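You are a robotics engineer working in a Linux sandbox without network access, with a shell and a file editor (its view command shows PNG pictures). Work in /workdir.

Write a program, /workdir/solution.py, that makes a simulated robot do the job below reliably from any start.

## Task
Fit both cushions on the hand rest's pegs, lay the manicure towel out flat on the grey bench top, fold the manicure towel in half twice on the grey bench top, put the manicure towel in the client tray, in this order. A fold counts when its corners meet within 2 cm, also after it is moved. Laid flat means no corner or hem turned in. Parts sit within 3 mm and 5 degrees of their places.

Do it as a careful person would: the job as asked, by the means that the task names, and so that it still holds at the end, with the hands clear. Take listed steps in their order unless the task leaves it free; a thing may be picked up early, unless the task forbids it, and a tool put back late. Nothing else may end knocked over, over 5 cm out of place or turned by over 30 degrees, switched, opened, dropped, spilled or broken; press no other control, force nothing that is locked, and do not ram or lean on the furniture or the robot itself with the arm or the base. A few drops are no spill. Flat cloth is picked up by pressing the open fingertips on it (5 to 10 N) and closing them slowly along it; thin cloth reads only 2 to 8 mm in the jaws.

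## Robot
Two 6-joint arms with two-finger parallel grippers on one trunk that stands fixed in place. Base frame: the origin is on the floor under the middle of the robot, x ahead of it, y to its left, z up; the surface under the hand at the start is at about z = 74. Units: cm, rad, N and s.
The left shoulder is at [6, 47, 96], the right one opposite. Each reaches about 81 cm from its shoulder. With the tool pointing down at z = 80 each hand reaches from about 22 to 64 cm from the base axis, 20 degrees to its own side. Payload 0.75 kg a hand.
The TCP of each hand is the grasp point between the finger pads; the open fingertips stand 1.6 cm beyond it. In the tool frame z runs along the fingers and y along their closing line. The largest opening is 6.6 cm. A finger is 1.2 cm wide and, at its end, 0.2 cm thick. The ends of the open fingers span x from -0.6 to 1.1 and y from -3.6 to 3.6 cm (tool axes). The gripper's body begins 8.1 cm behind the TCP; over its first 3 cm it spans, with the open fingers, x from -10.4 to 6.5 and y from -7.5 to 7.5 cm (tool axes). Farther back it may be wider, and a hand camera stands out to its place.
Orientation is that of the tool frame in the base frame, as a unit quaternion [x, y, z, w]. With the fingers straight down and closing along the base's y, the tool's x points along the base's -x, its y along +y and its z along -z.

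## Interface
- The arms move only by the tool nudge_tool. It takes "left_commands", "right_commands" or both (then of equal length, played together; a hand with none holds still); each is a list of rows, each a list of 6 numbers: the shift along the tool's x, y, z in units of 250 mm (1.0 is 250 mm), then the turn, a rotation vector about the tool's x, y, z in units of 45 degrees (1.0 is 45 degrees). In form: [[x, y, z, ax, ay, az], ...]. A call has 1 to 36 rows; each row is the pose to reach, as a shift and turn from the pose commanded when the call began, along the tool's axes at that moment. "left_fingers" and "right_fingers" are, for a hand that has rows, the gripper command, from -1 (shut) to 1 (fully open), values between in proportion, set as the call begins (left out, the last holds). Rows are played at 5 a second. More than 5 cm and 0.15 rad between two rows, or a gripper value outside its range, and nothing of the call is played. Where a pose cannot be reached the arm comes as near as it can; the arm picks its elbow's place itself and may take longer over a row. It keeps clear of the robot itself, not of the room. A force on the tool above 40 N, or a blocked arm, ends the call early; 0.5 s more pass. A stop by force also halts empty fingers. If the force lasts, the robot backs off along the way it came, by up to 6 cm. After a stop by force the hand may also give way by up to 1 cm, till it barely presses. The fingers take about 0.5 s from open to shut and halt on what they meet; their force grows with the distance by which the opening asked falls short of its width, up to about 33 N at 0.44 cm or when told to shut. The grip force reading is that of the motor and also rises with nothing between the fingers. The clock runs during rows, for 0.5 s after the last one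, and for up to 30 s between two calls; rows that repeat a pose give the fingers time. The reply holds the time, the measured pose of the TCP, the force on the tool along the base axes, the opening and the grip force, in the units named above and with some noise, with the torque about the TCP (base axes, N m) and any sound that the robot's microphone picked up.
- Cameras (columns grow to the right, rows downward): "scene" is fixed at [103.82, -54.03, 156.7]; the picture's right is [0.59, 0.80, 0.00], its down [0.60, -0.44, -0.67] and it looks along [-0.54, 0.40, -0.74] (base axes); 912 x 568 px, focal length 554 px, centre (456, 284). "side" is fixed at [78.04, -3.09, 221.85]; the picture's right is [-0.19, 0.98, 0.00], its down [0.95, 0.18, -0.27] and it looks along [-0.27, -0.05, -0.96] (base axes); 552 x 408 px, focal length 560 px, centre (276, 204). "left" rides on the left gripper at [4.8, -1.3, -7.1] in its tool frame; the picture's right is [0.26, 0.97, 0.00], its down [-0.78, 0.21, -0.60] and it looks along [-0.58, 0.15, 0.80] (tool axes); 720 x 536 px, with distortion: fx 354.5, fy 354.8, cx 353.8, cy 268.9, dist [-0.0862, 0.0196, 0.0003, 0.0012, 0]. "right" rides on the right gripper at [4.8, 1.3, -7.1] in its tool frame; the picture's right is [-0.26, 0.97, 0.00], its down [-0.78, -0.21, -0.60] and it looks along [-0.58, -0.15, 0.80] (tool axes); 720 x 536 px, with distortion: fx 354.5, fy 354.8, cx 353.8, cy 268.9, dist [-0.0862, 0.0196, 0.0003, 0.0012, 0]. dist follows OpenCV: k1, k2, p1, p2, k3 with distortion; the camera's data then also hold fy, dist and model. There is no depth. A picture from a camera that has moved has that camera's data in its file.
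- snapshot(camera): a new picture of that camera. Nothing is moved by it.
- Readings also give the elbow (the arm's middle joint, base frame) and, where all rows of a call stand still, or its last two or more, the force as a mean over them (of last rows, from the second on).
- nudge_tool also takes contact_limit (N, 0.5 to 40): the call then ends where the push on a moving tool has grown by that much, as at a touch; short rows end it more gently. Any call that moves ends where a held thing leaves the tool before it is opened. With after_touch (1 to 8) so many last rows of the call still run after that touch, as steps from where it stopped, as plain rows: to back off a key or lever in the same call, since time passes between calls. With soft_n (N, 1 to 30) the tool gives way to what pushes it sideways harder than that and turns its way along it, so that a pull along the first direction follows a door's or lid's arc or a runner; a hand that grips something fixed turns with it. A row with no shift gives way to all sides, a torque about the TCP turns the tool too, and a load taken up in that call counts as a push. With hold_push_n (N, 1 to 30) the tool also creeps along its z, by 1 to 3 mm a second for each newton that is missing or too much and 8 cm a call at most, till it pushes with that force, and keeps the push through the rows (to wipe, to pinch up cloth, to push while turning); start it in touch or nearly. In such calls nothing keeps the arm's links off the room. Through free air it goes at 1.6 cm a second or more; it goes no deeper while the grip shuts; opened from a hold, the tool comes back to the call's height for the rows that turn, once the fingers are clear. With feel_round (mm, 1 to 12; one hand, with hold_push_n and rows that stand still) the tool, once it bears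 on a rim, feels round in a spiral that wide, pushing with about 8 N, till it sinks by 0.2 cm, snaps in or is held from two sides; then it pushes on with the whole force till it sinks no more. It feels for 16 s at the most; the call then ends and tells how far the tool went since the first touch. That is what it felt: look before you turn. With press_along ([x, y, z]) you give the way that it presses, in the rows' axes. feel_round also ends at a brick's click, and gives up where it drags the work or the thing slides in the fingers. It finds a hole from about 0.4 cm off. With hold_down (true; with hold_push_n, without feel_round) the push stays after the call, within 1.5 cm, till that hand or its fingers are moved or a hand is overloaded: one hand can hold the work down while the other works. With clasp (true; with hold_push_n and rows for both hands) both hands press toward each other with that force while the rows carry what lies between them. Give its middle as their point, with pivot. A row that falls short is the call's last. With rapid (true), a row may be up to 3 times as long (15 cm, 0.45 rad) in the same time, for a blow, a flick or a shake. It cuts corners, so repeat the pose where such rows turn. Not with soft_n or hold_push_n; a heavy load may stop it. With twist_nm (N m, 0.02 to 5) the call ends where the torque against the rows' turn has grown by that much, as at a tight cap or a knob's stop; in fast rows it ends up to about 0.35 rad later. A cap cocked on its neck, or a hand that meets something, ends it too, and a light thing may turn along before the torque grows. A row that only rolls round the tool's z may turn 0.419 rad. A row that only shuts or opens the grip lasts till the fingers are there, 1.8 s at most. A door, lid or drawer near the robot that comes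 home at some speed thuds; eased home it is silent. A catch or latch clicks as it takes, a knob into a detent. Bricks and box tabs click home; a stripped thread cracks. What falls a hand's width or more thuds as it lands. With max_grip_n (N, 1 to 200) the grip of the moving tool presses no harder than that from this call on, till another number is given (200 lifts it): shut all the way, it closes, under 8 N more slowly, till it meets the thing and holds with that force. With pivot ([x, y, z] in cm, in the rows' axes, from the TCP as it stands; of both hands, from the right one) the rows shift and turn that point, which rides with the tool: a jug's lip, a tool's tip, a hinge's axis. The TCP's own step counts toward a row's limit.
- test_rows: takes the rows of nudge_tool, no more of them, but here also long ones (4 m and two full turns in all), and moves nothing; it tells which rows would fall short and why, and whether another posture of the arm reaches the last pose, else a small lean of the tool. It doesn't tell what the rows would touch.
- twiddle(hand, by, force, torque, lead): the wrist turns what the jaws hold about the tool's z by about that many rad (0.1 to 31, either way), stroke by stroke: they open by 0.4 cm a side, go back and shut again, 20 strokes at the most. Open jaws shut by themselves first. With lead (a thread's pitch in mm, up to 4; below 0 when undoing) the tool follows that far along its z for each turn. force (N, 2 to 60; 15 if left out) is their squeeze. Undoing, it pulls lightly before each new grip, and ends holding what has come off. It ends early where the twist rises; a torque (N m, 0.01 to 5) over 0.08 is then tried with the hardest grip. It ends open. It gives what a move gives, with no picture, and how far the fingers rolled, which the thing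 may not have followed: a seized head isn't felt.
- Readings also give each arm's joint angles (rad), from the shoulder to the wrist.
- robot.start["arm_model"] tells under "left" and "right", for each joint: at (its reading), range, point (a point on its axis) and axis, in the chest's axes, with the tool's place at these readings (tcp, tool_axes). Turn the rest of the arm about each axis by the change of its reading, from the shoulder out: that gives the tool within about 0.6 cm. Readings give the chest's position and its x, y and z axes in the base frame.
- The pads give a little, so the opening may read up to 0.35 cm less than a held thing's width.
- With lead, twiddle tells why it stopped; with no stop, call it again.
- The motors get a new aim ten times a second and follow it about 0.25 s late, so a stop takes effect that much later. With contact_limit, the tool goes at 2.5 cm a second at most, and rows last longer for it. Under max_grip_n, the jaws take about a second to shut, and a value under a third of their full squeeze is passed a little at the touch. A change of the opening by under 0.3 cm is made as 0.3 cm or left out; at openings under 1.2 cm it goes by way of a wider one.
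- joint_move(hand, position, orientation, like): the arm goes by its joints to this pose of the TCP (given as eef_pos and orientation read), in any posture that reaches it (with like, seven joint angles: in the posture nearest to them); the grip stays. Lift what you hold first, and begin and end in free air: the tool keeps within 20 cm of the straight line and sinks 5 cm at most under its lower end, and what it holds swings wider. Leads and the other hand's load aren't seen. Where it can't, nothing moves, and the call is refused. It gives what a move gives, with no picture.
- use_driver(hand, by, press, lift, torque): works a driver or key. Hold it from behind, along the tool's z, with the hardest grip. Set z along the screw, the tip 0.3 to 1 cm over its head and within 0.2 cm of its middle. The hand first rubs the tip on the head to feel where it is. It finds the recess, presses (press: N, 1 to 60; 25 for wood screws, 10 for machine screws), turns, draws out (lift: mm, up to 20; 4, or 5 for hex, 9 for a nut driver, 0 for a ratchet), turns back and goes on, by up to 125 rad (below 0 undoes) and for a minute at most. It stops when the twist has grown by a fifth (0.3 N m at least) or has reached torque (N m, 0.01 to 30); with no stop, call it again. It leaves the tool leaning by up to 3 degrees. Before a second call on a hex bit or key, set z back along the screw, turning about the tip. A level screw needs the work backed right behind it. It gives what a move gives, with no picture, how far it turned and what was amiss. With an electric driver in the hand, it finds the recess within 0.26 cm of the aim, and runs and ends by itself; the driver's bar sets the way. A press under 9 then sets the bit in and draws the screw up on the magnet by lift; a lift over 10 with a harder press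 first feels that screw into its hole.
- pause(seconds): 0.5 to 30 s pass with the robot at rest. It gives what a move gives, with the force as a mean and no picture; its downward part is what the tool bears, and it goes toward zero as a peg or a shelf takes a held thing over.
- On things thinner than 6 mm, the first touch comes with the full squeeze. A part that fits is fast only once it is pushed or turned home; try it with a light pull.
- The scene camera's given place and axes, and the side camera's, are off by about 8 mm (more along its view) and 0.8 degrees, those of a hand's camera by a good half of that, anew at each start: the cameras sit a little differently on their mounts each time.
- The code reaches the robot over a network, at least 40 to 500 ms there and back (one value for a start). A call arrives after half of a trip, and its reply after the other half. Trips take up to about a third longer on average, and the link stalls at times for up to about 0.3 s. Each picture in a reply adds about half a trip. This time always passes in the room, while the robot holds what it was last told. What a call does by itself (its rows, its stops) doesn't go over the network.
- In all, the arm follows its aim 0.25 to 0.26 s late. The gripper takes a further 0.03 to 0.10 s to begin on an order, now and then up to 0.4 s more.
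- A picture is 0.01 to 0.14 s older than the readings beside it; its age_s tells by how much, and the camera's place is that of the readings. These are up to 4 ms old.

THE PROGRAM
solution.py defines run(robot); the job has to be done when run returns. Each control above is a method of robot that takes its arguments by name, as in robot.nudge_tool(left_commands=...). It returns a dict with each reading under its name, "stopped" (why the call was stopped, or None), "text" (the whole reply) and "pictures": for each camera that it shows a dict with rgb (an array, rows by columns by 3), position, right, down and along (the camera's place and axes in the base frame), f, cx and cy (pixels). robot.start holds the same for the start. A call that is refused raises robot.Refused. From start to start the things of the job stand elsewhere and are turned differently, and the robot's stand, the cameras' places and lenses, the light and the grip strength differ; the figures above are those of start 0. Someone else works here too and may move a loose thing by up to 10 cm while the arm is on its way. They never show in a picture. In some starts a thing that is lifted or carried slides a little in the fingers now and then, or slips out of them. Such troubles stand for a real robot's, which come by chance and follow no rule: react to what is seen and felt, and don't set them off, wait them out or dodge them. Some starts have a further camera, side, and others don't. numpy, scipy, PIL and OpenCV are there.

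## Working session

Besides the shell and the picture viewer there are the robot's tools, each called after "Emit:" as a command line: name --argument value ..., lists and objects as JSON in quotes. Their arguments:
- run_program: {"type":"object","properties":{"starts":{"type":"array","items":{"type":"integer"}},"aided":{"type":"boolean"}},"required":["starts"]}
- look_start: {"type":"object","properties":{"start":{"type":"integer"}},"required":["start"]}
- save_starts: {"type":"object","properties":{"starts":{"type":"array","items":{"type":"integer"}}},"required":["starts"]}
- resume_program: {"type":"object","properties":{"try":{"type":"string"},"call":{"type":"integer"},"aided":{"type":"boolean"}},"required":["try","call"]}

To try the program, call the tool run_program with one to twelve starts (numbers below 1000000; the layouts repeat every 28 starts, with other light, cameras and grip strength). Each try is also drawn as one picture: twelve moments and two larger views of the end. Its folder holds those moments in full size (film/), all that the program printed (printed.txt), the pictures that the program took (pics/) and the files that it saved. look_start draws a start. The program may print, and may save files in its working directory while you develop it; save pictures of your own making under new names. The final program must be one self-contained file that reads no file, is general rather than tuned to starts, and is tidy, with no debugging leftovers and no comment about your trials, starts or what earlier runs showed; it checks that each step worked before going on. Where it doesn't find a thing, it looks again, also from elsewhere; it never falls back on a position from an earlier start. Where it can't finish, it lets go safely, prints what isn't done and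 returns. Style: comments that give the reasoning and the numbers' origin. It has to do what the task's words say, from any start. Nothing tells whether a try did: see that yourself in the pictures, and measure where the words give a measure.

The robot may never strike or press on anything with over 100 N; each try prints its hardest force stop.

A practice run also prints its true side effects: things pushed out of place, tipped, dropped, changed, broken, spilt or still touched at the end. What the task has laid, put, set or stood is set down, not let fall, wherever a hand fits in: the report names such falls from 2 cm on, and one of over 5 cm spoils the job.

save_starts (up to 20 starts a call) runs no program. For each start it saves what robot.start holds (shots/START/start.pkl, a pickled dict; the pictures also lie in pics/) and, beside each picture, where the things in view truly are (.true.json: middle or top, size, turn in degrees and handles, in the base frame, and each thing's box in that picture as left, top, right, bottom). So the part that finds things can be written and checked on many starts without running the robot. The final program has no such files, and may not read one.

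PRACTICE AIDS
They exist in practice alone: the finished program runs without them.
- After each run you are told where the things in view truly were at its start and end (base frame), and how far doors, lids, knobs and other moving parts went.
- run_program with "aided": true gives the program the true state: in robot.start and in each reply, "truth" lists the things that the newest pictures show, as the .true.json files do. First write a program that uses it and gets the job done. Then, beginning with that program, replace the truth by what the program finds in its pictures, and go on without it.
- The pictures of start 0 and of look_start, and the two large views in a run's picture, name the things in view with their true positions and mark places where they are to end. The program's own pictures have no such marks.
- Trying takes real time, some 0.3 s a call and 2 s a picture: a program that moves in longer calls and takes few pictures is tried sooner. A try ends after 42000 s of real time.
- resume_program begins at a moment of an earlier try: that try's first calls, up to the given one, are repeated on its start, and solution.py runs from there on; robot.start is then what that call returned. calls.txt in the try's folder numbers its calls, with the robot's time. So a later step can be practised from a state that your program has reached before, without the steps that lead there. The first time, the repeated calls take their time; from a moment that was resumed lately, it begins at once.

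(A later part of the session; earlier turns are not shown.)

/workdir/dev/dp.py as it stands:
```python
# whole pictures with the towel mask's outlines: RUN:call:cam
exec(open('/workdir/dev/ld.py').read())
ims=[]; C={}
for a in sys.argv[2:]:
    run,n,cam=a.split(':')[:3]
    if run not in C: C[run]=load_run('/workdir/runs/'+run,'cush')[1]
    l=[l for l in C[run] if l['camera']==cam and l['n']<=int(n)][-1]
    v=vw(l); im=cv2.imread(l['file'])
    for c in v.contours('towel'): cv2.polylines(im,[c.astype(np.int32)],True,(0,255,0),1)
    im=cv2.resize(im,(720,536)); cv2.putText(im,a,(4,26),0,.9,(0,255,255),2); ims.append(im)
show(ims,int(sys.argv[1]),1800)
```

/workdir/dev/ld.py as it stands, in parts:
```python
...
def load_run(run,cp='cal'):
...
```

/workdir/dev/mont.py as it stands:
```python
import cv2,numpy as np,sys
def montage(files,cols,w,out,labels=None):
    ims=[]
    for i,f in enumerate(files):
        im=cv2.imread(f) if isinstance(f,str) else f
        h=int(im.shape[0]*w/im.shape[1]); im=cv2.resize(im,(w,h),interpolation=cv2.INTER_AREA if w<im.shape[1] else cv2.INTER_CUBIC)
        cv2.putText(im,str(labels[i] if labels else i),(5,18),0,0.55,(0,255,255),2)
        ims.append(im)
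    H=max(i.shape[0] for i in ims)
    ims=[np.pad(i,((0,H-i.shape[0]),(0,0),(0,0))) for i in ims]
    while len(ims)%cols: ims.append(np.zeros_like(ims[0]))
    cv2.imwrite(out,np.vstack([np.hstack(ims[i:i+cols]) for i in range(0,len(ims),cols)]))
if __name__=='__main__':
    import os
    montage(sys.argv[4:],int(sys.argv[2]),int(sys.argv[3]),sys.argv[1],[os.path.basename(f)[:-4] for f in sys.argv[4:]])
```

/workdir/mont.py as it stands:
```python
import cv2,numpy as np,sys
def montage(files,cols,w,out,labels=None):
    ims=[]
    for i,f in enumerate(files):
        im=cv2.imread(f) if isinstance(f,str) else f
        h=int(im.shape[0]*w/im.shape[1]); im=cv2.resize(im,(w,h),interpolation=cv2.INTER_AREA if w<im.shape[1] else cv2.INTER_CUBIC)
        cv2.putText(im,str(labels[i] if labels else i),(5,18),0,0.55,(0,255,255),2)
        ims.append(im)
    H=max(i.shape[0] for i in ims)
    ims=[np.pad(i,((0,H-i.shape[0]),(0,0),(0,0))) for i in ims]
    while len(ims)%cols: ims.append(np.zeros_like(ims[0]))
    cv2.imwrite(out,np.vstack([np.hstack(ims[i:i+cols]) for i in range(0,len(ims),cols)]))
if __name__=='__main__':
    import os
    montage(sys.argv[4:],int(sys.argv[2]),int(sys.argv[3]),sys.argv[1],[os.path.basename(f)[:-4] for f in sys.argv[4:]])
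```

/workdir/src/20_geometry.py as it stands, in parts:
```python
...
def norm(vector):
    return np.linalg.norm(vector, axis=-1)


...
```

View /workdir/v/a.png

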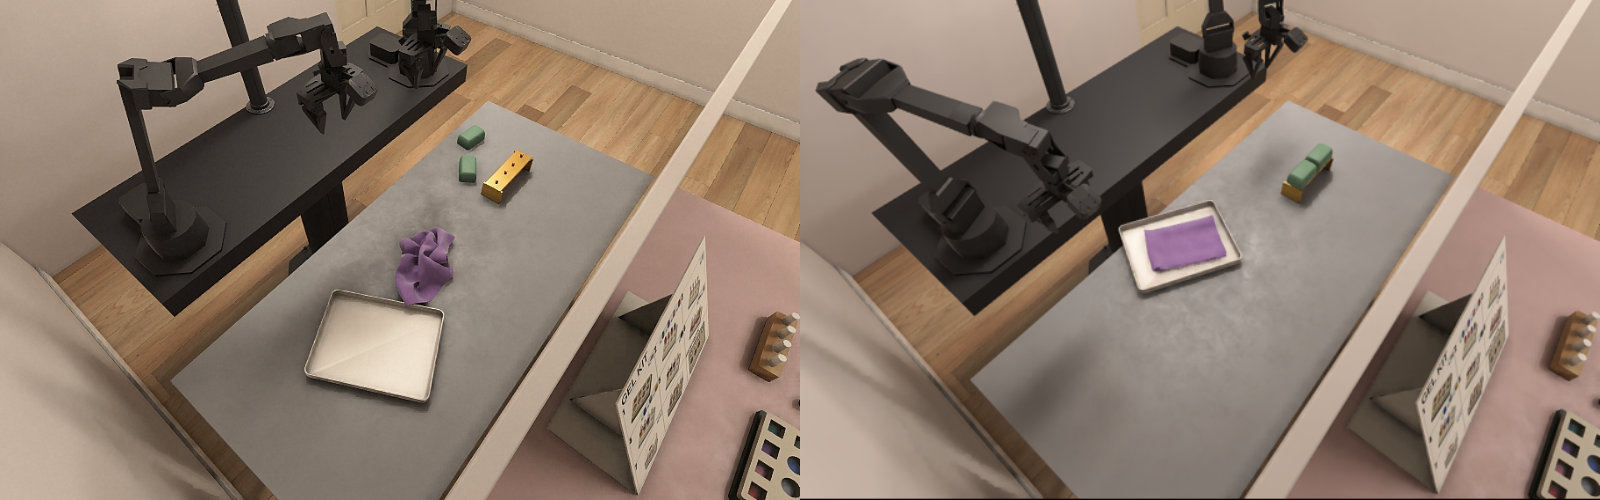

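```bash
cd /workdir; ls runs/089_start62/film; python3 - <<'E'
exec(open('dev/ld.py').read())
L=load_run('/workdir/runs/089_start62','cush')[1]
for l in L:
    if 90<l['n']<162:
        y=[t for t in (l['truth'] or []) if t['name']=='client tray']
        print(l['n'],l['camera'],[(t.get('centre'),t.get('yaw')) for t in y])
E
sed -n 97,121p runs/089_start62/calls.txt | cut -c1-150
```

```text
00_0s.png
01_94s.png
02_260s.png
03_394s.png
04_538s.png
05_626s.png
06_697s.png
07_760s.png
08_842s.png
09_898s.png
10_967s.png
11_984s.png
92 left [([58.2, -34.2, 75.1], -63.0)]
94 left [([58.2, -34.2, 75.1], -63.0)]
96 scene [([58.2, -34.2, 75.1], -63.0)]
97 scene [([58.2, -34.2, 75.1], -63.0)]
98 scene [([58.2, -34.2, 75.1], -63.0)]
101 right [([58.2, -34.2, 75.1], -63.0)]
119 scene [([45.3, -12.7, 75.2], -46.0)]
120 scene [([45.3, -12.7, 75.2], -46.0)]
123 left [([45.3, -12.7, 75.2], -46.0)]
141 right [([41.5, -14.9, 83.0], -20.0)]
142 scene [([41.5, -14.9, 83.0], -20.0)]
144 right [([40.0, -12.7, 75.1], -29.0)]
145 scene [([40.0, -12.7, 75.1], -29.0)]
147 scene [([40.0, -12.7, 75.1], -29.0)]
150 right [([40.0, -12.7, 75.1], -29.0)]
153 scene [([40.0, -12.7, 75.1], -29.0)]
160 right [([49.0, -43.5, 75.1], 24.0)]
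161 scene [([49.0, -43.5, 75.1], 24.0)]
97 162.9 s snapshot
98 163.6 s snapshot
99 164.9 s nudge_tool
100 168.1 s nudge_tool
101 168.5 s snapshot
102 170.8 s nudge_tool
103 173.5 s nudge_tool
104 175.3 s nudge_tool
105 177.4 s nudge_tool
106 178.7 s nudge_tool
107 179.9 s nudge_tool
108 181.2 s nudge_tool
109 186.1 s nudge_tool
110 187.3 s nudge_tool
111 189.5 s nudge_tool
112 192.4 s nudge_tool
113 195.5 s nudge_tool
114 198.5 s nudge_tool
115 200.2 s nudge_tool
116 202.2 s nudge_tool
117 204.0 s nudge_tool
118 207.9 s nudge_tool
119 208.3 s snapshot
120 208.9 s snapshot
121 210.2 s nudge_tool
```

```bash
cd /workdir; python3 dev/dp.py 3 089_start62:101:right 089_start62:119:scene 089_start62:123:left 089_start62:141:right 089_start62:142:scene 089_start62:145:scene
```

```text
(no output)
```

View /workdir/v/a.png

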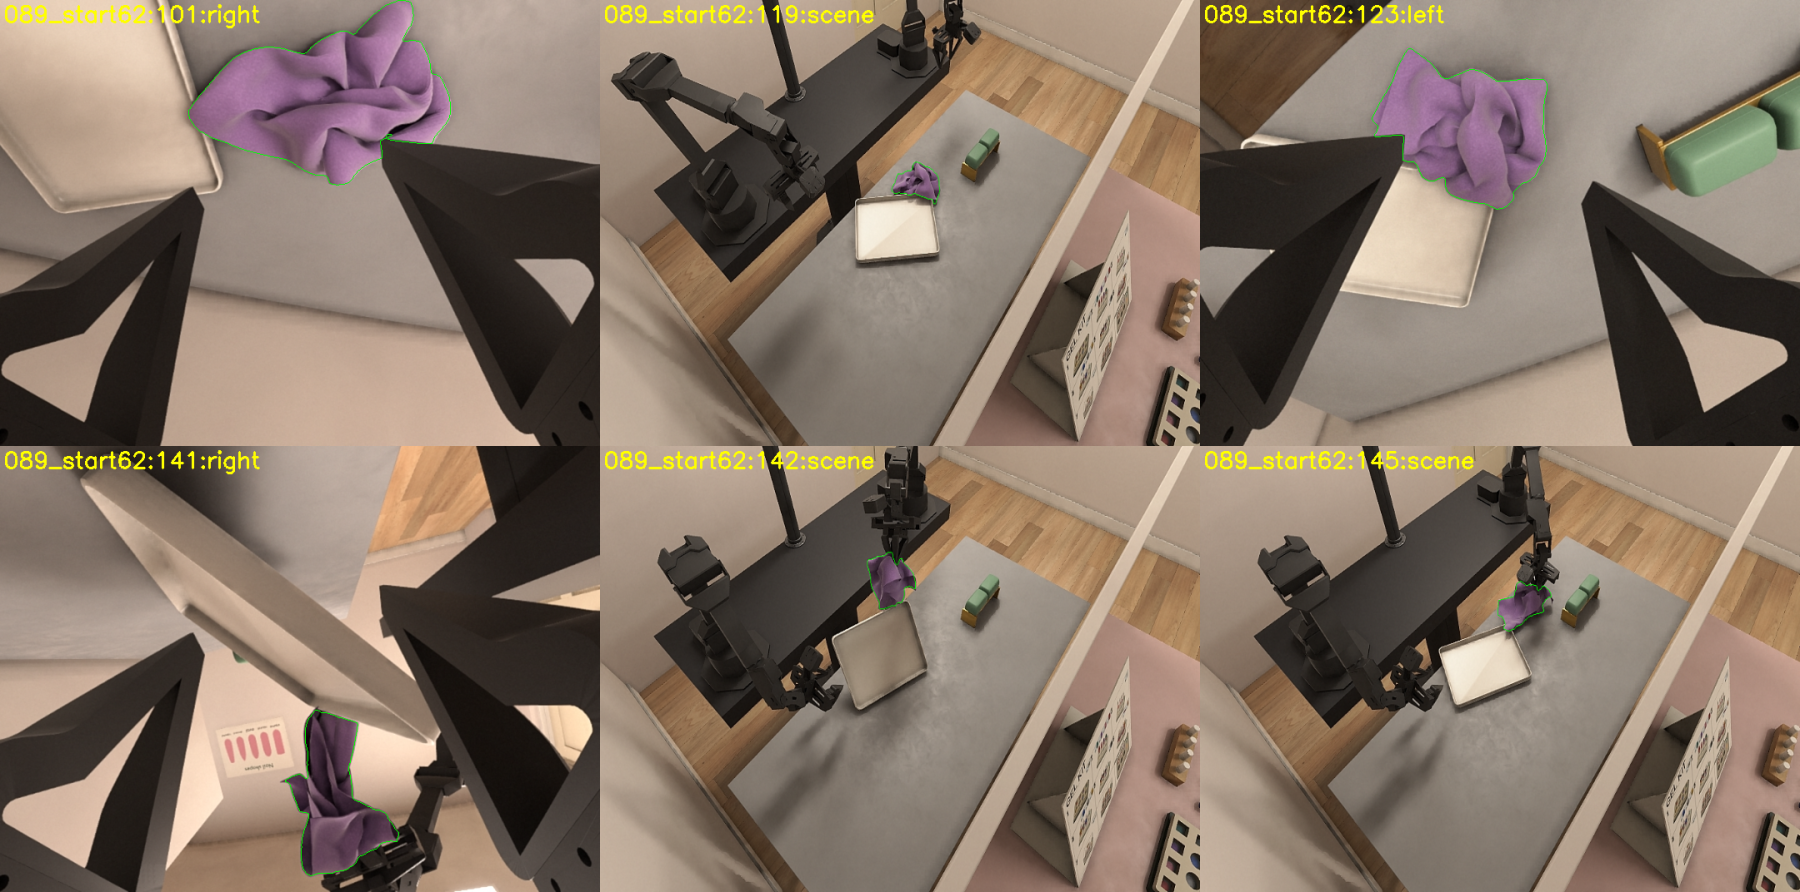

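```bash
cd /workdir; cat > dev/rel.py <<'E'
import sys,re,numpy as np,glob
np.set_printoptions(precision=1,suppress=True,linewidth=200,sign='+',floatmode='fixed')
for f in sys.argv[1:]:
    print(f); order=None
    for l in open(f):
        if ' | ' not in l: continue
        tag=l.split(' n')[0].strip()
        c=np.array([[float(x) for x in m.split()] for m in re.findall(r'\(([-\d. ]+)\)',l.split(' | ')[1])[:4]])
        if tag=='strip': 
            S=c; order=None
            left=np.argsort(-c[:,1])
            L=sorted(left[:2],key=lambda i:c[i,2]); R=sorted(left[2:],key=lambda i:c[i,2])
            order=[R[0],R[1],L[1],L[0]]
            print('  strip top-bottom: left',c[L[1]]-c[L[0]],'right',c[R[1]]-c[R[0]])
        elif order is not None and (tag.startswith('packet') or tag in('laid','drawn','end','hanging')):
            d=c[order]-c[order[1]]
            D=max(np.linalg.norm(a-b) for a in c for b in c)
            print('  %-20s'%tag[:20],' '.join(str(x) for x in d[[0,2,3]]),'max %.2f'%D)
E
python3 dev/rel.py runs/089_start{62,67,76,78,79}/log.txt
```

```text
runs/089_start62/log.txt
  strip top-bottom: left [+1.9 -0.8 +0.1] right [-0.1 +0.9 +0.2]
  hanging              [-1.5 +0.5 -1.7] [-0.7 +3.3 -1.2] [-0.7 +3.7 -0.5] max 3.80
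  laid                 [-2.2 +2.0 +0.0] [-0.9 +2.5 +0.0] [-1.0 +2.1 +0.2] max 2.97
  packet before grip   [-1.9 +2.3 +0.0] [-0.6 +2.5 +0.0] [-0.7 +2.2 +0.2] max 2.98
  packet est 0.40      [-1.8 +2.2 +0.0] [-0.6 +2.0 +0.1] [-0.8 +1.2 +0.3] max 2.84
  packet before grip   [-1.8 +2.2 +0.0] [-0.6 +2.0 +0.1] [-0.8 +1.2 +0.3] max 2.84
  drawn                [-0.8 +0.4 +0.0] [+0.3 +0.4 +0.1] [+0.5 -0.3 +0.3] max 1.51
  packet est 1.38      [-0.8 +0.4 +0.0] [+0.3 +0.4 +0.1] [+0.5 -0.3 +0.3] max 1.51
  end                  [+0.0 +0.9 +0.0] [+0.7 -0.1 +0.1] [+0.3 -0.7 +0.2] max 1.64
runs/089_start67/log.txt
  strip top-bottom: left [-0.7 -0.2 +1.6] right [-0.4 +1.2 +1.4]
  hanging              [+0.6 +1.5 -1.3] [-0.2 +6.6 -0.1] [+0.0 +5.3 -1.2] max 6.60
  laid                 [-0.4 +1.4 +0.0] [-0.4 +1.2 +1.9] [-0.6 +1.9 +0.3] max 2.28
  packet before grip   [-0.2 +1.5 +0.0] [-0.2 +1.2 +1.9] [-0.3 +2.0 +0.3] max 2.26
  packet est 1.70      [-0.1 +1.3 +0.0] [-0.1 +0.6 +1.9] [-0.4 +1.8 +0.3] max 2.02
  packet before grip   [-0.1 +1.3 +0.0] [-0.1 +0.6 +1.9] [-0.4 +1.8 +0.3] max 2.02
  drawn                [+0.4 +0.3 +0.1] [+0.6 -0.5 +1.7] [+0.0 +0.4 +0.5] max 1.87
  packet est 1.16      [+0.4 +0.3 +0.1] [+0.6 -0.5 +1.7] [+0.0 +0.4 +0.5] max 1.87
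  end                  [-0.2 +0.4 +0.1] [+0.6 +0.3 +1.7] [-0.5 +0.1 +0.4] max 1.83
runs/089_start76/log.txt
  strip top-bottom: left [+0.3 -0.6 +0.2] right [-0.1 -0.3 +0.0]
  hanging              [+0.3 +0.0 +0.6] [+0.3 +3.3 +1.2] [+0.3 +1.0 +0.0] max 3.52
  laid                 [+1.0 -1.7 +0.1] [+1.3 -0.4 +0.4] [+0.4 +0.6 +0.1] max 2.38
  packet before grip   [+0.7 -2.0 +0.1] [+1.4 -0.8 +0.4] [+0.8 +0.2 +0.0] max 2.20
  packet est 1.45      [+0.7 -1.8 +0.0] [+1.0 -1.1 +0.4] [+0.5 +0.0 +0.1] max 1.93
  packet before grip   [+0.7 -1.8 +0.0] [+1.0 -1.1 +0.4] [+0.5 +0.0 +0.1] max 1.93
  drawn                [+0.0 -0.3 -0.2] [+1.0 -0.7 +0.3] [+0.5 +0.0 +0.0] max 1.26
  packet est 2.01      [+0.0 -0.3 -0.2] [+1.0 -0.7 +0.3] [+0.5 +0.0 +0.0] max 1.26
  laid                 [-19.3 +15.7  +1.5] [ -1.4 -16.9  -1.2] [-18.5 -30.8  +0.0] max 46.53
runs/089_start78/log.txt
  strip top-bottom: left [+0.7 +0.7 +0.1] right [+0.2 +0.9 +0.1]
  hanging              [-0.3 +0.8 -1.6] [+0.4 +3.0 -1.2] [-1.3 +2.7 -1.5] max 3.35
  laid                 [-0.5 +1.1 +0.0] [+0.5 +1.6 +0.1] [-1.2 +1.5 +0.3] max 1.94
  packet before grip   [-0.2 +1.2 +0.1] [+0.8 +1.5 +0.2] [-0.8 +1.8 +0.4] max 2.01
  packet est 1.82      [-0.2 +1.1 +0.1] [+0.8 +0.7 +0.2] [-0.8 +1.4 +0.4] max 1.76
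  packet before grip   [-0.2 +1.1 +0.1] [+0.8 +0.7 +0.2] [-0.8 +1.4 +0.4] max 1.76
  drawn                [+0.2 +0.2 +0.3] [+1.3 +0.0 +0.2] [-0.4 +0.0 +0.3] max 1.70
  packet est 0.88      [+0.2 +0.2 +0.3] [+1.3 +0.0 +0.2] [-0.4 +0.0 +0.3] max 1.70
  end                  [+0.0 +0.2 +0.3] [+0.8 +0.8 +0.2] [-0.4 -0.3 +0.4] max 1.64
runs/089_start79/log.txt
  strip top-bottom: left [-0.1 +0.2 +0.2] right [-0.2 -0.4 +0.0]
  hanging              [+0.3 -1.4 +0.5] [+0.7 +1.7 +1.0] [-0.9 +0.7 +0.1] max 3.17
  laid                 [+0.5 -1.1 -0.1] [+1.4 -0.4 +0.5] [-1.0 +0.2 +0.7] max 2.48
  packet before grip   [+0.5 -1.1 -0.1] [+1.4 -0.4 +0.5] [-0.9 +0.2 +0.7] max 2.39
  packet est 2.47      [+0.4 -1.1 -0.1] [+1.4 -0.9 +0.4] [-0.8 +0.0 +0.8] max 2.41
  packet before grip   [+0.4 -1.1 -0.1] [+1.4 -0.9 +0.4] [-0.8 +0.0 +0.8] max 2.41
  drawn                [-0.2 -0.1 -0.2] [+1.3 -0.9 +1.1] [-0.8 -0.4 +0.8] max 2.18
  packet est 2.22      [-0.2 -0.1 -0.2] [+1.3 -0.9 +1.1] [-0.8 -0.4 +0.8] max 2.18
  end                  [+0.1 -0.2 -0.2] [+1.4 +0.9 +0.3] [-0.1 -0.8 +0.8] max 2.32
```

```bash
cd /workdir; cat > dev/rel.py <<'E'
# layers: A = near half of the flat sheet (bottom of the strip), B = far half
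import sys,re,numpy as np,glob
np.set_printoptions(precision=1,suppress=True,linewidth=200,sign='+',floatmode='fixed')
for f in sys.argv[1:]:
    order=None; seen=False
    for l in open(f):
        if ' | ' not in l: continue
        tag=l.split(' n')[0].strip()
        try: c=np.array([[float(x) for x in m.split()] for m in re.findall(r'\(([-\d. ]+)\)',l.split(' | ')[1])[:4]])
        except: continue
        if c.shape!=(4,3): continue
        if tag.startswith('sheet'):
            left=np.argsort(-c[:,1]); L=sorted(left[:2],key=lambda i:c[i,0]); R=sorted(left[2:],key=lambda i:c[i,0])
            order=[R[1],R[0],L[0],L[1]]; seen=False
        elif order is None: continue
        elif tag in('strip','smoothed'):
            Br,Ar,Al,Bl=c[order]; seen=True
            print(f.split('/')[1],tag,'B-A left',Bl-Al,'right',Br-Ar,'len A %.1f B %.1f'%(np.linalg.norm(Al-Ar),np.linalg.norm(Bl-Br)))
        elif seen and (tag.startswith('packet est') or tag in('laid','drawn','end','packet bad','combed')):
            d=c[order]-c[order[1]]
            D=max(np.linalg.norm(a-b) for a in c for b in c); D2=max(np.linalg.norm((a-b)[:2]) for a in c for b in c)
            if D<12: print('    %-16s'%tag[:16],'Br',d[0],'Al',d[2],'Bl',d[3],'max %.2f xy %.2f'%(D,D2))
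E
python3 dev/rel.py $(ls runs/07*/log.txt runs/08*/log.txt) | grep -v -E "laid|  end" | cut -c1-140
```

```text
072_start7 strip B-A left [+0.4 -0.5 +0.1] right [+1.8 -1.5 +0.9] len A 37.9 B 38.9
072_start7 strip B-A left [+0.2 -0.4 +0.1] right [+1.9 -1.3 +0.8] len A 34.3 B 35.2
078_start0 strip B-A left [+0.2 +0.0 +0.4] right [+0.5 +0.3 +0.0] len A 39.4 B 39.1
078_start0 strip B-A left [+0.0 +0.1 +0.4] right [+0.3 +0.2 +0.0] len A 37.7 B 37.6
078_start5 strip B-A left [+0.3 -0.1 -0.1] right [+0.4 -0.1 +0.1] len A 39.0 B 39.0
    drawn            Br [+0.5 +0.3 -0.2] Al [-1.2 -0.3 +0.4] Bl [-0.5 -0.8 +0.4] max 1.90 xy 1.80
079_start10 strip B-A left [+0.4 -0.4 +0.0] right [+0.4 -0.1 +0.1] len A 39.8 B 39.5
    drawn            Br [+0.5 +0.5 +0.1] Al [-1.1 -1.7 -0.1] Bl [+0.1 -1.8 +0.2] max 2.73 xy 2.72
079_start28 strip B-A left [+0.2 +0.1 +0.6] right [+0.7 +0.1 +0.0] len A 39.3 B 39.3
    drawn            Br [+1.7 +0.9 +0.2] Al [+2.1 +1.1 +0.2] Bl [+2.1 +1.1 +0.8] max 2.50 xy 2.37
079_start4 strip B-A left [-0.1 -0.1 +0.6] right [+0.5 +0.1 +0.1] len A 39.6 B 39.4
    drawn            Br [+0.6 +0.0 -0.1] Al [-1.4 +0.2 +0.3] Bl [-1.0 +0.2 +0.7] max 2.05 xy 2.01
080_start1 strip B-A left [+0.4 -0.5 +0.3] right [+0.4 +0.0 +0.1] len A 39.4 B 38.9
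080_start1 strip B-A left [+0.3 -0.4 +0.3] right [+0.2 +0.1 +0.1] len A 37.6 B 37.1
080_start1 strip B-A left [+0.3 -0.5 +0.3] right [+0.1 +0.0 +0.1] len A 35.2 B 34.7
    drawn            Br [+1.1 +1.1 -0.1] Al [+0.6 +3.2 -0.1] Bl [+1.0 +3.1 +0.2] max 3.26 xy 3.26
080_start14 strip B-A left [+0.0 +0.1 +0.2] right [+0.5 +0.3 +0.3] len A 39.5 B 39.3
080_start14 strip B-A left [-0.1 +0.0 +0.2] right [+0.6 +1.5 +0.4] len A 36.0 B 34.5
080_start14 strip B-A left [-0.1 +0.0 +0.2] right [+0.4 +1.2 +0.3] len A 34.0 B 32.7
080_start14 strip B-A left [-0.2 +0.0 +0.2] right [+0.6 +1.6 +0.3] len A 33.4 B 31.8
    drawn            Br [+2.0 +1.6 -0.5] Al [+3.3 +0.9 -0.3] Bl [+3.4 +0.9 +0.0] max 3.52 xy 3.52
080_start43 strip B-A left [+0.2 +0.0 +0.5] right [-0.3 +1.0 +0.5] len A 39.2 B 38.2
080_start43 strip B-A left [-0.1 +0.2 +0.7] right [+0.1 +1.1 +0.5] len A 38.6 B 37.7
080_start43 strip B-A left [-0.3 +0.5 +0.6] right [+0.9 +1.7 +0.3] len A 39.0 B 37.7
080_start43 strip B-A left [-0.3 +0.6 +0.6] right [+1.2 +1.8 +0.3] len A 39.0 B 37.6
080_start43 strip B-A left [+0.2 -0.5 +0.5] right [+1.2 +1.9 +0.3] len A 37.1 B 34.6
080_start47 strip B-A left [+0.4 -1.0 -0.1] right [-2.6 -1.0 +0.3] len A 38.8 B 38.8
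080_start47 strip B-A left [+0.4 -1.2 -0.2] right [-2.1 -0.5 +0.4] len A 39.1 B 38.5
080_start47 strip B-A left [+0.2 -0.9 +0.0] right [-0.8 +0.1 +0.3] len A 39.1 B 38.2
080_start47 strip B-A left [+0.3 -1.0 -0.1] right [-0.8 +0.2 +0.3] len A 39.2 B 38.2
080_start47 strip B-A left [+0.4 -1.3 -0.3] right [+0.3 +0.8 +0.2] len A 39.0 B 37.0
080_start7 strip B-A left [+0.0 -0.6 +1.4] right [-0.8 -0.5 +0.1] len A 38.9 B 38.8
080_start7 strip B-A left [+0.1 -0.9 +1.4] right [-0.4 -0.4 +0.2] len A 35.1 B 34.7
    drawn            Br [-0.3 +1.0 -0.2] Al [-0.6 -0.7 +0.2] Bl [+1.8 -0.7 +1.5] max 3.19 xy 2.70
086_start56 strip B-A left [+0.1 -0.1 +0.6] right [+0.2 +0.6 +0.1] len A 39.6 B 38.9
    packet est 2.54  Br [+0.4 -1.4 -0.3] Al [-1.3 +0.5 +0.7] Bl [+0.7 -0.3 +0.9] max 2.74 xy 2.55
    drawn            Br [-0.3 -0.2 -0.5] Al [-1.1 -0.1 +0.3] Bl [+1.1 -0.5 +0.6] max 2.26 xy 2.24
    packet est 2.49  Br [-0.3 -0.2 -0.5] Al [-1.1 -0.1 +0.3] Bl [+1.1 -0.5 +0.6] max 2.26 xy 2.24
086_start60 strip B-A left [-0.2 +0.1 +0.1] right [+0.3 +0.5 +0.1] len A 39.4 B 39.0
    packet est 1.77  Br [+0.1 -1.1 -0.3] Al [+0.1 +0.3 +0.2] Bl [+1.2 -0.7 -0.1] max 1.52 xy 1.49
    drawn            Br [-0.3 -0.2 -0.3] Al [+0.1 +0.0 +0.1] Bl [+1.5 -0.4 -0.2] max 1.81 xy 1.81
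    packet est 1.63  Br [-0.3 -0.2 -0.3] Al [+0.1 +0.0 +0.1] Bl [+1.5 -0.4 -0.2] max 1.81 xy 1.81
086_start64 strip B-A left [+0.2 +0.0 +0.7] right [-0.2 +0.8 +0.8] len A 39.4 B 38.6
089_start62 strip B-A left [-1.9 +0.8 -0.1] right [-0.1 +0.9 +0.2] len A 39.1 B 39.1
    packet est 0.40  Br [+1.8 -2.2 +0.0] Al [+1.2 -0.2 +0.1] Bl [+1.0 -1.0 +0.3] max 2.84 xy 2.84
    drawn            Br [+0.8 -0.4 +0.0] Al [+1.1 +0.0 +0.1] Bl [+1.3 -0.7 +0.3] max 1.51 xy 1.48
    packet est 1.38  Br [+0.8 -0.4 +0.0] Al [+1.1 +0.0 +0.1] Bl [+1.3 -0.7 +0.3] max 1.51 xy 1.48
089_start67 strip B-A left [-0.7 -0.2 +1.6] right [-0.4 +1.2 +1.4] len A 39.3 B 37.9
    packet est 1.70  Br [+0.1 -1.3 +0.0] Al [-0.3 +0.5 +0.3] Bl [+0.0 -0.7 +1.9] max 2.02 xy 1.84
    drawn            Br [-0.4 -0.3 -0.1] Al [-0.4 +0.1 +0.4] Bl [+0.2 -0.8 +1.6] max 1.87 xy 1.08
    packet est 1.16  Br [-0.4 -0.3 -0.1] Al [-0.4 +0.1 +0.4] Bl [+0.2 -0.8 +1.6] max 1.87 xy 1.08
089_start69 strip B-A left [-0.2 -0.2 +0.2] right [+0.3 +0.4 +0.0] len A 39.2 B 38.7
    drawn            Br [+9.7 -0.9 -2.6] Al [-0.1 -0.3 +0.1] Bl [+11.0  -1.1  -3.4] max 11.67 xy 11.13
    packet bad       Br [+9.7 -0.9 -2.6] Al [-0.1 -0.3 +0.1] Bl [+11.0  -1.1  -3.4] max 11.67 xy 11.13
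089_start76 strip B-A left [+0.3 -0.6 +0.2] right [+0.1 +0.3 +0.0] len A 39.2 B 38.3
    packet est 1.45  Br [+0.7 -1.8 +0.0] Al [+0.5 +0.0 +0.1] Bl [+1.0 -1.1 +0.4] max 1.93 xy 1.93
    drawn            Br [+0.0 -0.3 -0.2] Al [+0.5 +0.0 +0.0] Bl [+1.0 -0.7 +0.3] max 1.26 xy 1.22
    packet est 2.01  Br [+0.0 -0.3 -0.2] Al [+0.5 +0.0 +0.0] Bl [+1.0 -0.7 +0.3] max 1.26 xy 1.22
089_start78 strip B-A left [+0.7 +0.7 +0.1] right [+0.2 +0.9 +0.1] len A 38.5 B 38.3
    packet est 1.82  Br [+0.2 -1.1 -0.1] Al [-0.6 +0.3 +0.3] Bl [+1.0 -0.4 +0.1] max 1.76 xy 1.75
    drawn            Br [-0.2 -0.2 -0.3] Al [-0.6 -0.2 +0.0] Bl [+1.1 -0.2 -0.1] max 1.70 xy 1.70
    packet est 0.88  Br [-0.2 -0.2 -0.3] Al [-0.6 -0.2 +0.0] Bl [+1.1 -0.2 -0.1] max 1.70 xy 1.70
089_start79 strip B-A left [-0.1 +0.2 +0.2] right [+0.2 +0.4 +0.0] len A 39.1 B 38.9
    packet est 2.47  Br [+0.4 -1.1 -0.1] Al [-0.8 +0.0 +0.8] Bl [+1.4 -0.9 +0.4] max 2.41 xy 2.38
    drawn            Br [-0.2 -0.1 -0.2] Al [-0.8 -0.4 +0.8] Bl [+1.3 -0.9 +1.1] max 2.18 xy 2.16
    packet est 2.22  Br [-0.2 -0.1 -0.2] Al [-0.8 -0.4 +0.8] Bl [+1.3 -0.9 +1.1] max 2.18 xy 2.16
```

```bash
cd /workdir; cat > dev/rel2.py <<'E'
import sys,re,numpy as np,glob
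np.set_printoptions(precision=1,suppress=True,linewidth=200,sign='+',floatmode='fixed')
for f in sys.argv[1:]:
    order=None; S=None
    for l in open(f):
        if ' | ' not in l: continue
        tag=l.split(' n')[0].strip()
        try: c=np.array([[float(x) for x in m.split()] for m in re.findall(r'\(([-\d. ]+)\)',l.split(' | ')[1])[:4]])
        except: continue
        if c.shape!=(4,3): continue
        if tag.startswith('sheet'):
            left=np.argsort(-c[:,1]); L=sorted(left[:2],key=lambda i:c[i,0]); R=sorted(left[2:],key=lambda i:c[i,0])
            order=[R[1],R[0],L[0],L[1]]; S=None
        elif order is None: continue
        elif tag=='strip': S=c[order]
        elif S is not None and tag=='pinched':
            d=c[order]-S
            print(f.split('/')[1],'drawn in A %.1f B %.1f'%(d[1,1]-d[2,1],d[0,1]-d[3,1]),'dx',d[:,0],l.split(' | ')[0].split('jaws')[1])
        elif S is not None and tag=='hanging':
            d=c[order]-c[order[1]]; print('      hang  Br',d[0],'Al',d[2],'Bl',d[3])
        elif S is not None and tag in('lay start','laid'):
            d=c[order]-c[order[1]]; print('      %-5s Br'%tag[:5],d[0],'Al',d[2],'Bl',d[3]); S=S if tag!='laid' else None
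E
python3 dev/rel2.py $(ls runs/07[89]*/log.txt runs/08[69]*/log.txt) | cut -c1-140; ls runs | tail -50 | tr '\n' ' '
```

```text
078_start0 drawn in A 3.7 B 3.6 dx [+1.3 +1.4 +2.1 +2.0]  0.00 0.29
078_start0 drawn in A 5.0 B 4.9 dx [+0.9 +1.0 +0.0 -0.2]  0.38 0.38
      hang  Br [-0.1 -2.3 +0.4] Al [+0.0 +2.2 +0.4] Bl [+0.5 +3.7 +0.9]
      lay s Br [-0.2 -2.2 +0.2] Al [-1.3 +1.8 +0.1] Bl [+0.1 +3.3 +1.3]
      laid  Br [+0.4 -0.5 -0.1] Al [-0.6 +0.5 +0.1] Bl [-0.1 +0.2 +0.6]
078_start5 drawn in A 5.2 B 5.5 dx [+1.4 +1.3 -0.1 -0.2]  0.31 0.48
      hang  Br [+0.6 -0.4 +0.4] Al [-0.5 +0.9 -0.7] Bl [-0.3 +2.0 +0.2]
      lay s Br [+0.3 -0.1 +0.2] Al [-0.7 +1.6 -0.3] Bl [-0.3 +2.4 +0.7]
      laid  Br [+0.8 -0.5 -0.2] Al [-0.8 +1.1 +0.5] Bl [-0.4 +0.8 +0.5]
079_start10 drawn in A 4.0 B 4.0 dx [-0.5 -0.2 +0.4 +0.3]  0.45 0.37
      hang  Br [+0.5 +0.2 +0.5] Al [-0.7 +0.0 -0.2] Bl [+0.5 +2.2 +1.4]
      lay s Br [+0.4 +0.2 +0.5] Al [-1.2 -0.1 +0.1] Bl [+0.6 +1.0 +1.8]
      laid  Br [+0.9 -0.6 +0.1] Al [-0.8 +0.9 +0.0] Bl [-0.2 +0.3 +0.0]
079_start28 drawn in A 4.2 B 4.5 dx [+1.2 +1.4 -1.0 -1.3]  0.28 0.30
      hang  Br [+2.1 -2.8 +1.8] Al [+2.9 +1.1 +2.6] Bl [+3.4 +1.6 +2.3]
      lay s Br [+0.3 -2.4 +0.0] Al [+1.8 +1.3 +2.1] Bl [+2.5 +1.7 +2.0]
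      laid  Br [+1.8 +0.1 +0.4] Al [+2.0 +0.9 +1.3] Bl [+2.2 +1.6 +1.9]
079_start4 drawn in A 3.2 B 3.4 dx [-0.2 +0.1 -0.8 -0.8]  0.39 0.48
      hang  Br [-0.4 -2.0 +0.6] Al [-0.2 +2.6 +0.0] Bl [+0.3 +3.5 +0.7]
      lay s Br [-0.2 -0.2 +0.0] Al [-0.7 +2.9 -0.1] Bl [+0.6 +3.7 +1.2]
      laid  Br [+0.4 -0.9 +0.0] Al [-0.7 +1.2 +0.3] Bl [+0.7 +0.6 +0.7]
086_start56 drawn in A 3.6 B 3.5 dx [+1.3 +1.4 -0.8 -0.9]  0.32 0.48
      hang  Br [-0.4 -0.4 +1.0] Al [-0.7 +2.8 +0.4] Bl [-0.4 +4.0 +0.9]
      lay s Br [-0.2 -0.4 +0.6] Al [-1.6 +2.2 +0.3] Bl [-0.2 +3.9 +1.7]
      laid  Br [+0.6 -1.4 -0.3] Al [-1.4 +0.7 +0.4] Bl [+0.7 +0.3 +0.8]
086_start60 drawn in A 3.6 B 3.9 dx [+0.1 +0.2 +0.1 +0.2]  0.30 0.35
      hang  Br [+0.2 -1.5 +1.0] Al [+0.3 +1.9 +0.2] Bl [+0.7 +3.1 +0.9]
      lay s Br [+0.1 -0.9 +0.7] Al [-0.3 +2.0 +0.3] Bl [+0.8 +2.9 +1.5]
      laid  Br [+0.4 -1.1 -0.2] Al [-0.1 +0.6 +0.2] Bl [+1.2 +0.2 -0.2]
086_start64 drawn in A 4.8 B 4.8 dx [+2.1 +2.6 +2.0 +1.8]  0.00 0.31
089_start62 drawn in A 3.7 B 4.5 dx [+0.4 -0.3 +0.1 +0.1]  0.38 0.34
      hang  Br [+1.5 -0.5 +1.7] Al [+0.8 +2.8 +0.5] Bl [+0.8 +3.2 +1.2]
      lay s Br [+1.4 -0.4 +1.7] Al [+0.8 +2.5 +1.4] Bl [+0.9 +3.4 +2.2]
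      laid  Br [+2.2 -2.0 +0.0] Al [+1.3 +0.5 +0.0] Bl [+1.2 +0.1 +0.2]
089_start67 drawn in A 3.9 B 3.9 dx [+0.5 +0.6 +0.1 +0.1]  0.29 0.40
      hang  Br [-0.6 -1.5 +1.3] Al [-0.6 +3.8 +0.1] Bl [-0.8 +5.1 +1.2]
      lay s Br [-0.5 -1.4 +1.3] Al [-0.7 +3.8 +0.2] Bl [-0.6 +5.1 +1.8]
      laid  Br [+0.4 -1.4 +0.0] Al [-0.2 +0.5 +0.3] Bl [+0.0 -0.2 +1.9]
089_start69 drawn in A 1.6 B 2.9 dx [-1.0 -1.1 -0.9 -0.5]  0.35 0.26
      hang  Br [+7.8 +0.8 +4.3] Al [+0.3 +0.9 -0.1] Bl [+9.3 +3.6 +4.4]
      lay s Br [+7.2 +0.4 +1.9] Al [-0.1 +1.4 +0.0] Bl [+9.5 +3.6 +2.9]
      laid  Br [+10.5  -3.0  -0.3] Al [-0.2 +0.5 +0.3] Bl [+10.9  -1.5  -0.3]
089_start76 drawn in A 3.0 B 3.2 dx [-0.7 -0.7 -0.2 -0.3]  0.66 0.36
      hang  Br [+0.3 +0.0 +0.6] Al [+0.3 +1.0 +0.0] Bl [+0.3 +3.3 +1.2]
      lay s Br [+0.2 +0.0 +0.4] Al [-0.6 +0.9 +0.1] Bl [+0.5 +3.0 +1.8]
      laid  Br [+1.0 -1.7 +0.1] Al [+0.4 +0.6 +0.1] Bl [+1.3 -0.4 +0.4]
089_start78 drawn in A 3.1 B 3.4 dx [-0.4 -0.2 -0.5 -0.7]  0.38 0.70
      hang  Br [+0.3 -0.8 +1.6] Al [-1.0 +1.9 +0.1] Bl [+0.7 +2.2 +0.4]
      lay s Br [+0.1 -0.5 +1.2] Al [-1.3 +2.0 +0.3] Bl [+0.6 +2.8 +0.9]
      laid  Br [+0.5 -1.1 +0.0] Al [-0.7 +0.4 +0.3] Bl [+1.0 +0.5 +0.1]
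089_start79 drawn in A 3.3 B 3.4 dx [-0.2 -0.2 -0.2 -0.2]  0.34 0.57
      hang  Br [+0.3 -1.4 +0.5] Al [-0.9 +0.7 +0.1] Bl [+0.7 +1.7 +1.0]
      lay s Br [+0.2 -1.3 +0.4] Al [-0.9 +0.7 +0.3] Bl [+0.9 +2.0 +1.6]
      laid  Br [+0.5 -1.1 -0.1] Al [-1.0 +0.2 +0.7] Bl [+1.4 -0.4 +0.5]
077_start1 077_start26 077_start5 078_start0 078_start26 078_start5 079_start1 079_start10 079_start14 079_start28 079_start4 079_start7 080_start1 080_start14 080_start31 080_start43 080_start47 080_start7 081_start10 082_start10 083_start10 084_start10 085_start10 086_start56 086_start57 086_start58 086_start60 086_start63 086_start64 087_start57 087_start58 087_start63 087_start70 087_start71 087_start72 087_start73 087_start74 087_start75 087_start76 087_start77 087_start78 088_start64 089_start62 089_start65 089_start67 089_start69 089_start76 089_start78 089_start79 089_start83 
```

```bash
cd /workdir; ls -la --time-style=full-iso runs/088_start64 runs/085_start10 | cut -c30-; cut -c1-200 runs/088_start64/log.txt | head -50; grep -n -A28 "^BLOB" runs/088_start64/solution.py | cut -c1-160 | grep -v BLOB | head -5; tail -25 runs/088_start64/solution.py | cut -c1-200; cat dev/rest.py
```

```text
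 4096 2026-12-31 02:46:47.240679427 +0000 .
 4096 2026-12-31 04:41:06.110429244 +0000 ..
 8535 1970-01-01 00:00:00.000000000 +0000 calls.txt
 4096 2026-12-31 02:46:47.228679427 +0000 film
96670 1970-01-01 00:00:00.000000000 +0000 film.png
 2672 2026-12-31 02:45:47.600676912 +0000 log.txt
32873 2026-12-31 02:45:54.740677213 +0000 looks.pkl
 4096 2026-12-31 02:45:54.707589957 +0000 pics
    0 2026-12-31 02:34:13.930103212 +0000 printed.txt
23805 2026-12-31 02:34:13.605747110 +0000 solution.py
 1910 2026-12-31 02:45:54.720677212 +0000 times.txt



4096 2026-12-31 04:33:36.864949774 +0000 .
4096 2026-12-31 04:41:06.110429244 +0000 ..
6434 1970-01-01 00:00:00.000000000 +0000 calls.txt
4096 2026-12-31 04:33:36.840949773 +0000 film
6730 1970-01-01 00:00:00.000000000 +0000 film.png
 857 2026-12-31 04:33:26.819867454 +0000 log.txt
4096 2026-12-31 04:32:17.400946423 +0000 pics
   0 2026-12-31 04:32:17.316022431 +0000 printed.txt
0630 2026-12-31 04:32:16.949140798 +0000 solution.py
2104 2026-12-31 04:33:22.439882991 +0000 t_-14.5_1_-7_-20.pkl
2521 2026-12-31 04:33:17.645650362 +0000 t_-14.5_1_-7_-33.pkl
 592 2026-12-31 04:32:35.229178803 +0000 t_-4_0.5_-10_0.pkl
3787 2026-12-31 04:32:40.790316491 +0000 t_-4_0.5_-20_0.pkl
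4022 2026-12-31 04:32:45.667460199 +0000 t_-4_0.5_-25_0.pkl
4288 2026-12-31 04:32:50.292072487 +0000 t_-4_0.5_-30_0.pkl
 592 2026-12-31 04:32:31.094307656 +0000 t_-4_0.5_0_0.pkl
4004 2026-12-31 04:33:05.443389524 +0000 t_-4_1.6_-25_0.pkl
 592 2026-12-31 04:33:09.272948611 +0000 t_-4_4_-25_0.pkl
 592 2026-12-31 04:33:13.104160284 +0000 t_-4_8_-25_0.pkl
 592 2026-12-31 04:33:26.824306917 +0000 t_-6_9_-7_0.pkl
3599 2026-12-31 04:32:55.463586106 +0000 t_-8_0.5_-25_0.pkl
4030 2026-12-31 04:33:00.589121962 +0000 t_0_0.5_-25_0.pkl
  21 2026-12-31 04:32:26.688946814 +0000 times.txt
every row is in reach
every row is in reach
-4 0.5 0 0 ........................ xxxxxxxxxx......xxxxxxxx
-4 0.5 -10 0 ........................ xxxxxxxxxxxxx..........x
-4 0.5 -20 0 xxxxxxxxxxxxxxx......... xxxxxxxxxxxxxxx.........
-4 0.5 -25 0 ..........xxxxxx........ xxxxxxxxxxxxxxxx........
-4 0.5 -30 0 ...............xx....... xxxxxxxxxxxxxxxx........
-8 0.5 -25 0 .......xxxxxxxxx........ xxxxxxxxxxxxxxxxxxxxxxxx
0 0.5 -25 0 xxxx......xxxxxx........ xxxxxxxxxxxxxxxx........
-4 1.6 -25 0 xxxxxxxxxxxxxxxx........ xxxxxxxxxxxxxxxx........
-4 4 -25 0 ........................ xxxxxxxxxxxxxxxx........
-4 8 -25 0 ........................ xxxxxxxxxxxxxxxx........
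-14.5 1 -7 -33 xxxxxxxxx............... xxxxxxxxxxxx........xxxx
-14.5 1 -7 -20 ........................ xxxxxxxxxxxxxxxxxxxxxxxx
-6 9 -7 0 ........................ xx................xxxxxx
        except Failed as e:
            log('IGNORED',e)
            if _LAST[0].flaw>4: raise
            return _LAST[0]
    return g
survey_strip=lenient(survey_strip); survey_packet=lenient(survey_packet)
def start_over(rig,room,trouble):
    log('OVER',trouble); tw(rig,'over')
    if rig.robot.__dict__.get('t',0)>LIMIT[0]-520: raise Abort()
@guarded
def run(robot):
    rig=Rig(Counter(robot))
    for h in HANDS: rig.values[h+' joints']=0*rig.values[h+' joints']
    arm=rig.arms['left']
    rig.travel({'left':tip_pose(at_height((38,0),18),tool_axes(np.pi,-0.2)),'right':tip_pose([30,-36,98],tool_axes(0))})
    first=True
    for y,h,lean,tilt in [(-4,0.5,l,0) for l in (0,-10,-20,-25,-30)]+[(-8,0.5,-25,0),(0,0.5,-25,0),(-4,1.6,-25,0),(-4,4,-25,0),(-4,8,-25,0),(-14.5,1,-7,-33),(-14.5,1,-7,-20),(-6,9,-7,0)]:
        def pose(x): return tip_pose(at_height((x,y),h),about_x(np.radians(tilt))@tool_axes(np.pi,np.radians(lean)))
        def test(x): return probe(rig,{'left':[pose(x).shifted([1,0,3]),pose(x)]})
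        out=[]; texts=set()
        for x in np.arange(26,38,0.5):
            t=test(x); out.append(t)
        if first: log(out[0]); log(out[-1]); first=False
        log(y,h,lean,tilt,''.join('x' if ('ow 2' in t or 'ows 1' in t or '2:' in t) else '.' for t in out),''.join('x' if arm.ease(pose(x))<0 else '.' for x in np.arange(26,38,0.5)))
        pickle.dump(out,open('t_%s_%s_%s_%s.pkl'%(y,h,lean,tilt),'wb'))
def rest_of(rig,room,stage=0,x=None):
    if stage<1: x=flatten(rig,room); checkpoint(rig,"flat",room=vars(room),sheet=tuple(x[0]),edges=x[1])
    if stage<2: x=first_fold(rig,room,*x); checkpoint(rig,"strip",room=vars(room),strip=tuple(x))
    if stage<3: x=second_fold(rig,x); checkpoint(rig,"packet",room=vars(room),packet=tuple(x))
    x=put_in_tray(rig,room,x); checkpoint(rig,"intray",room=vars(room),packet=tuple(x))
    put_tray_back(rig,room,x); rig.park(); tw(rig,'end')
```

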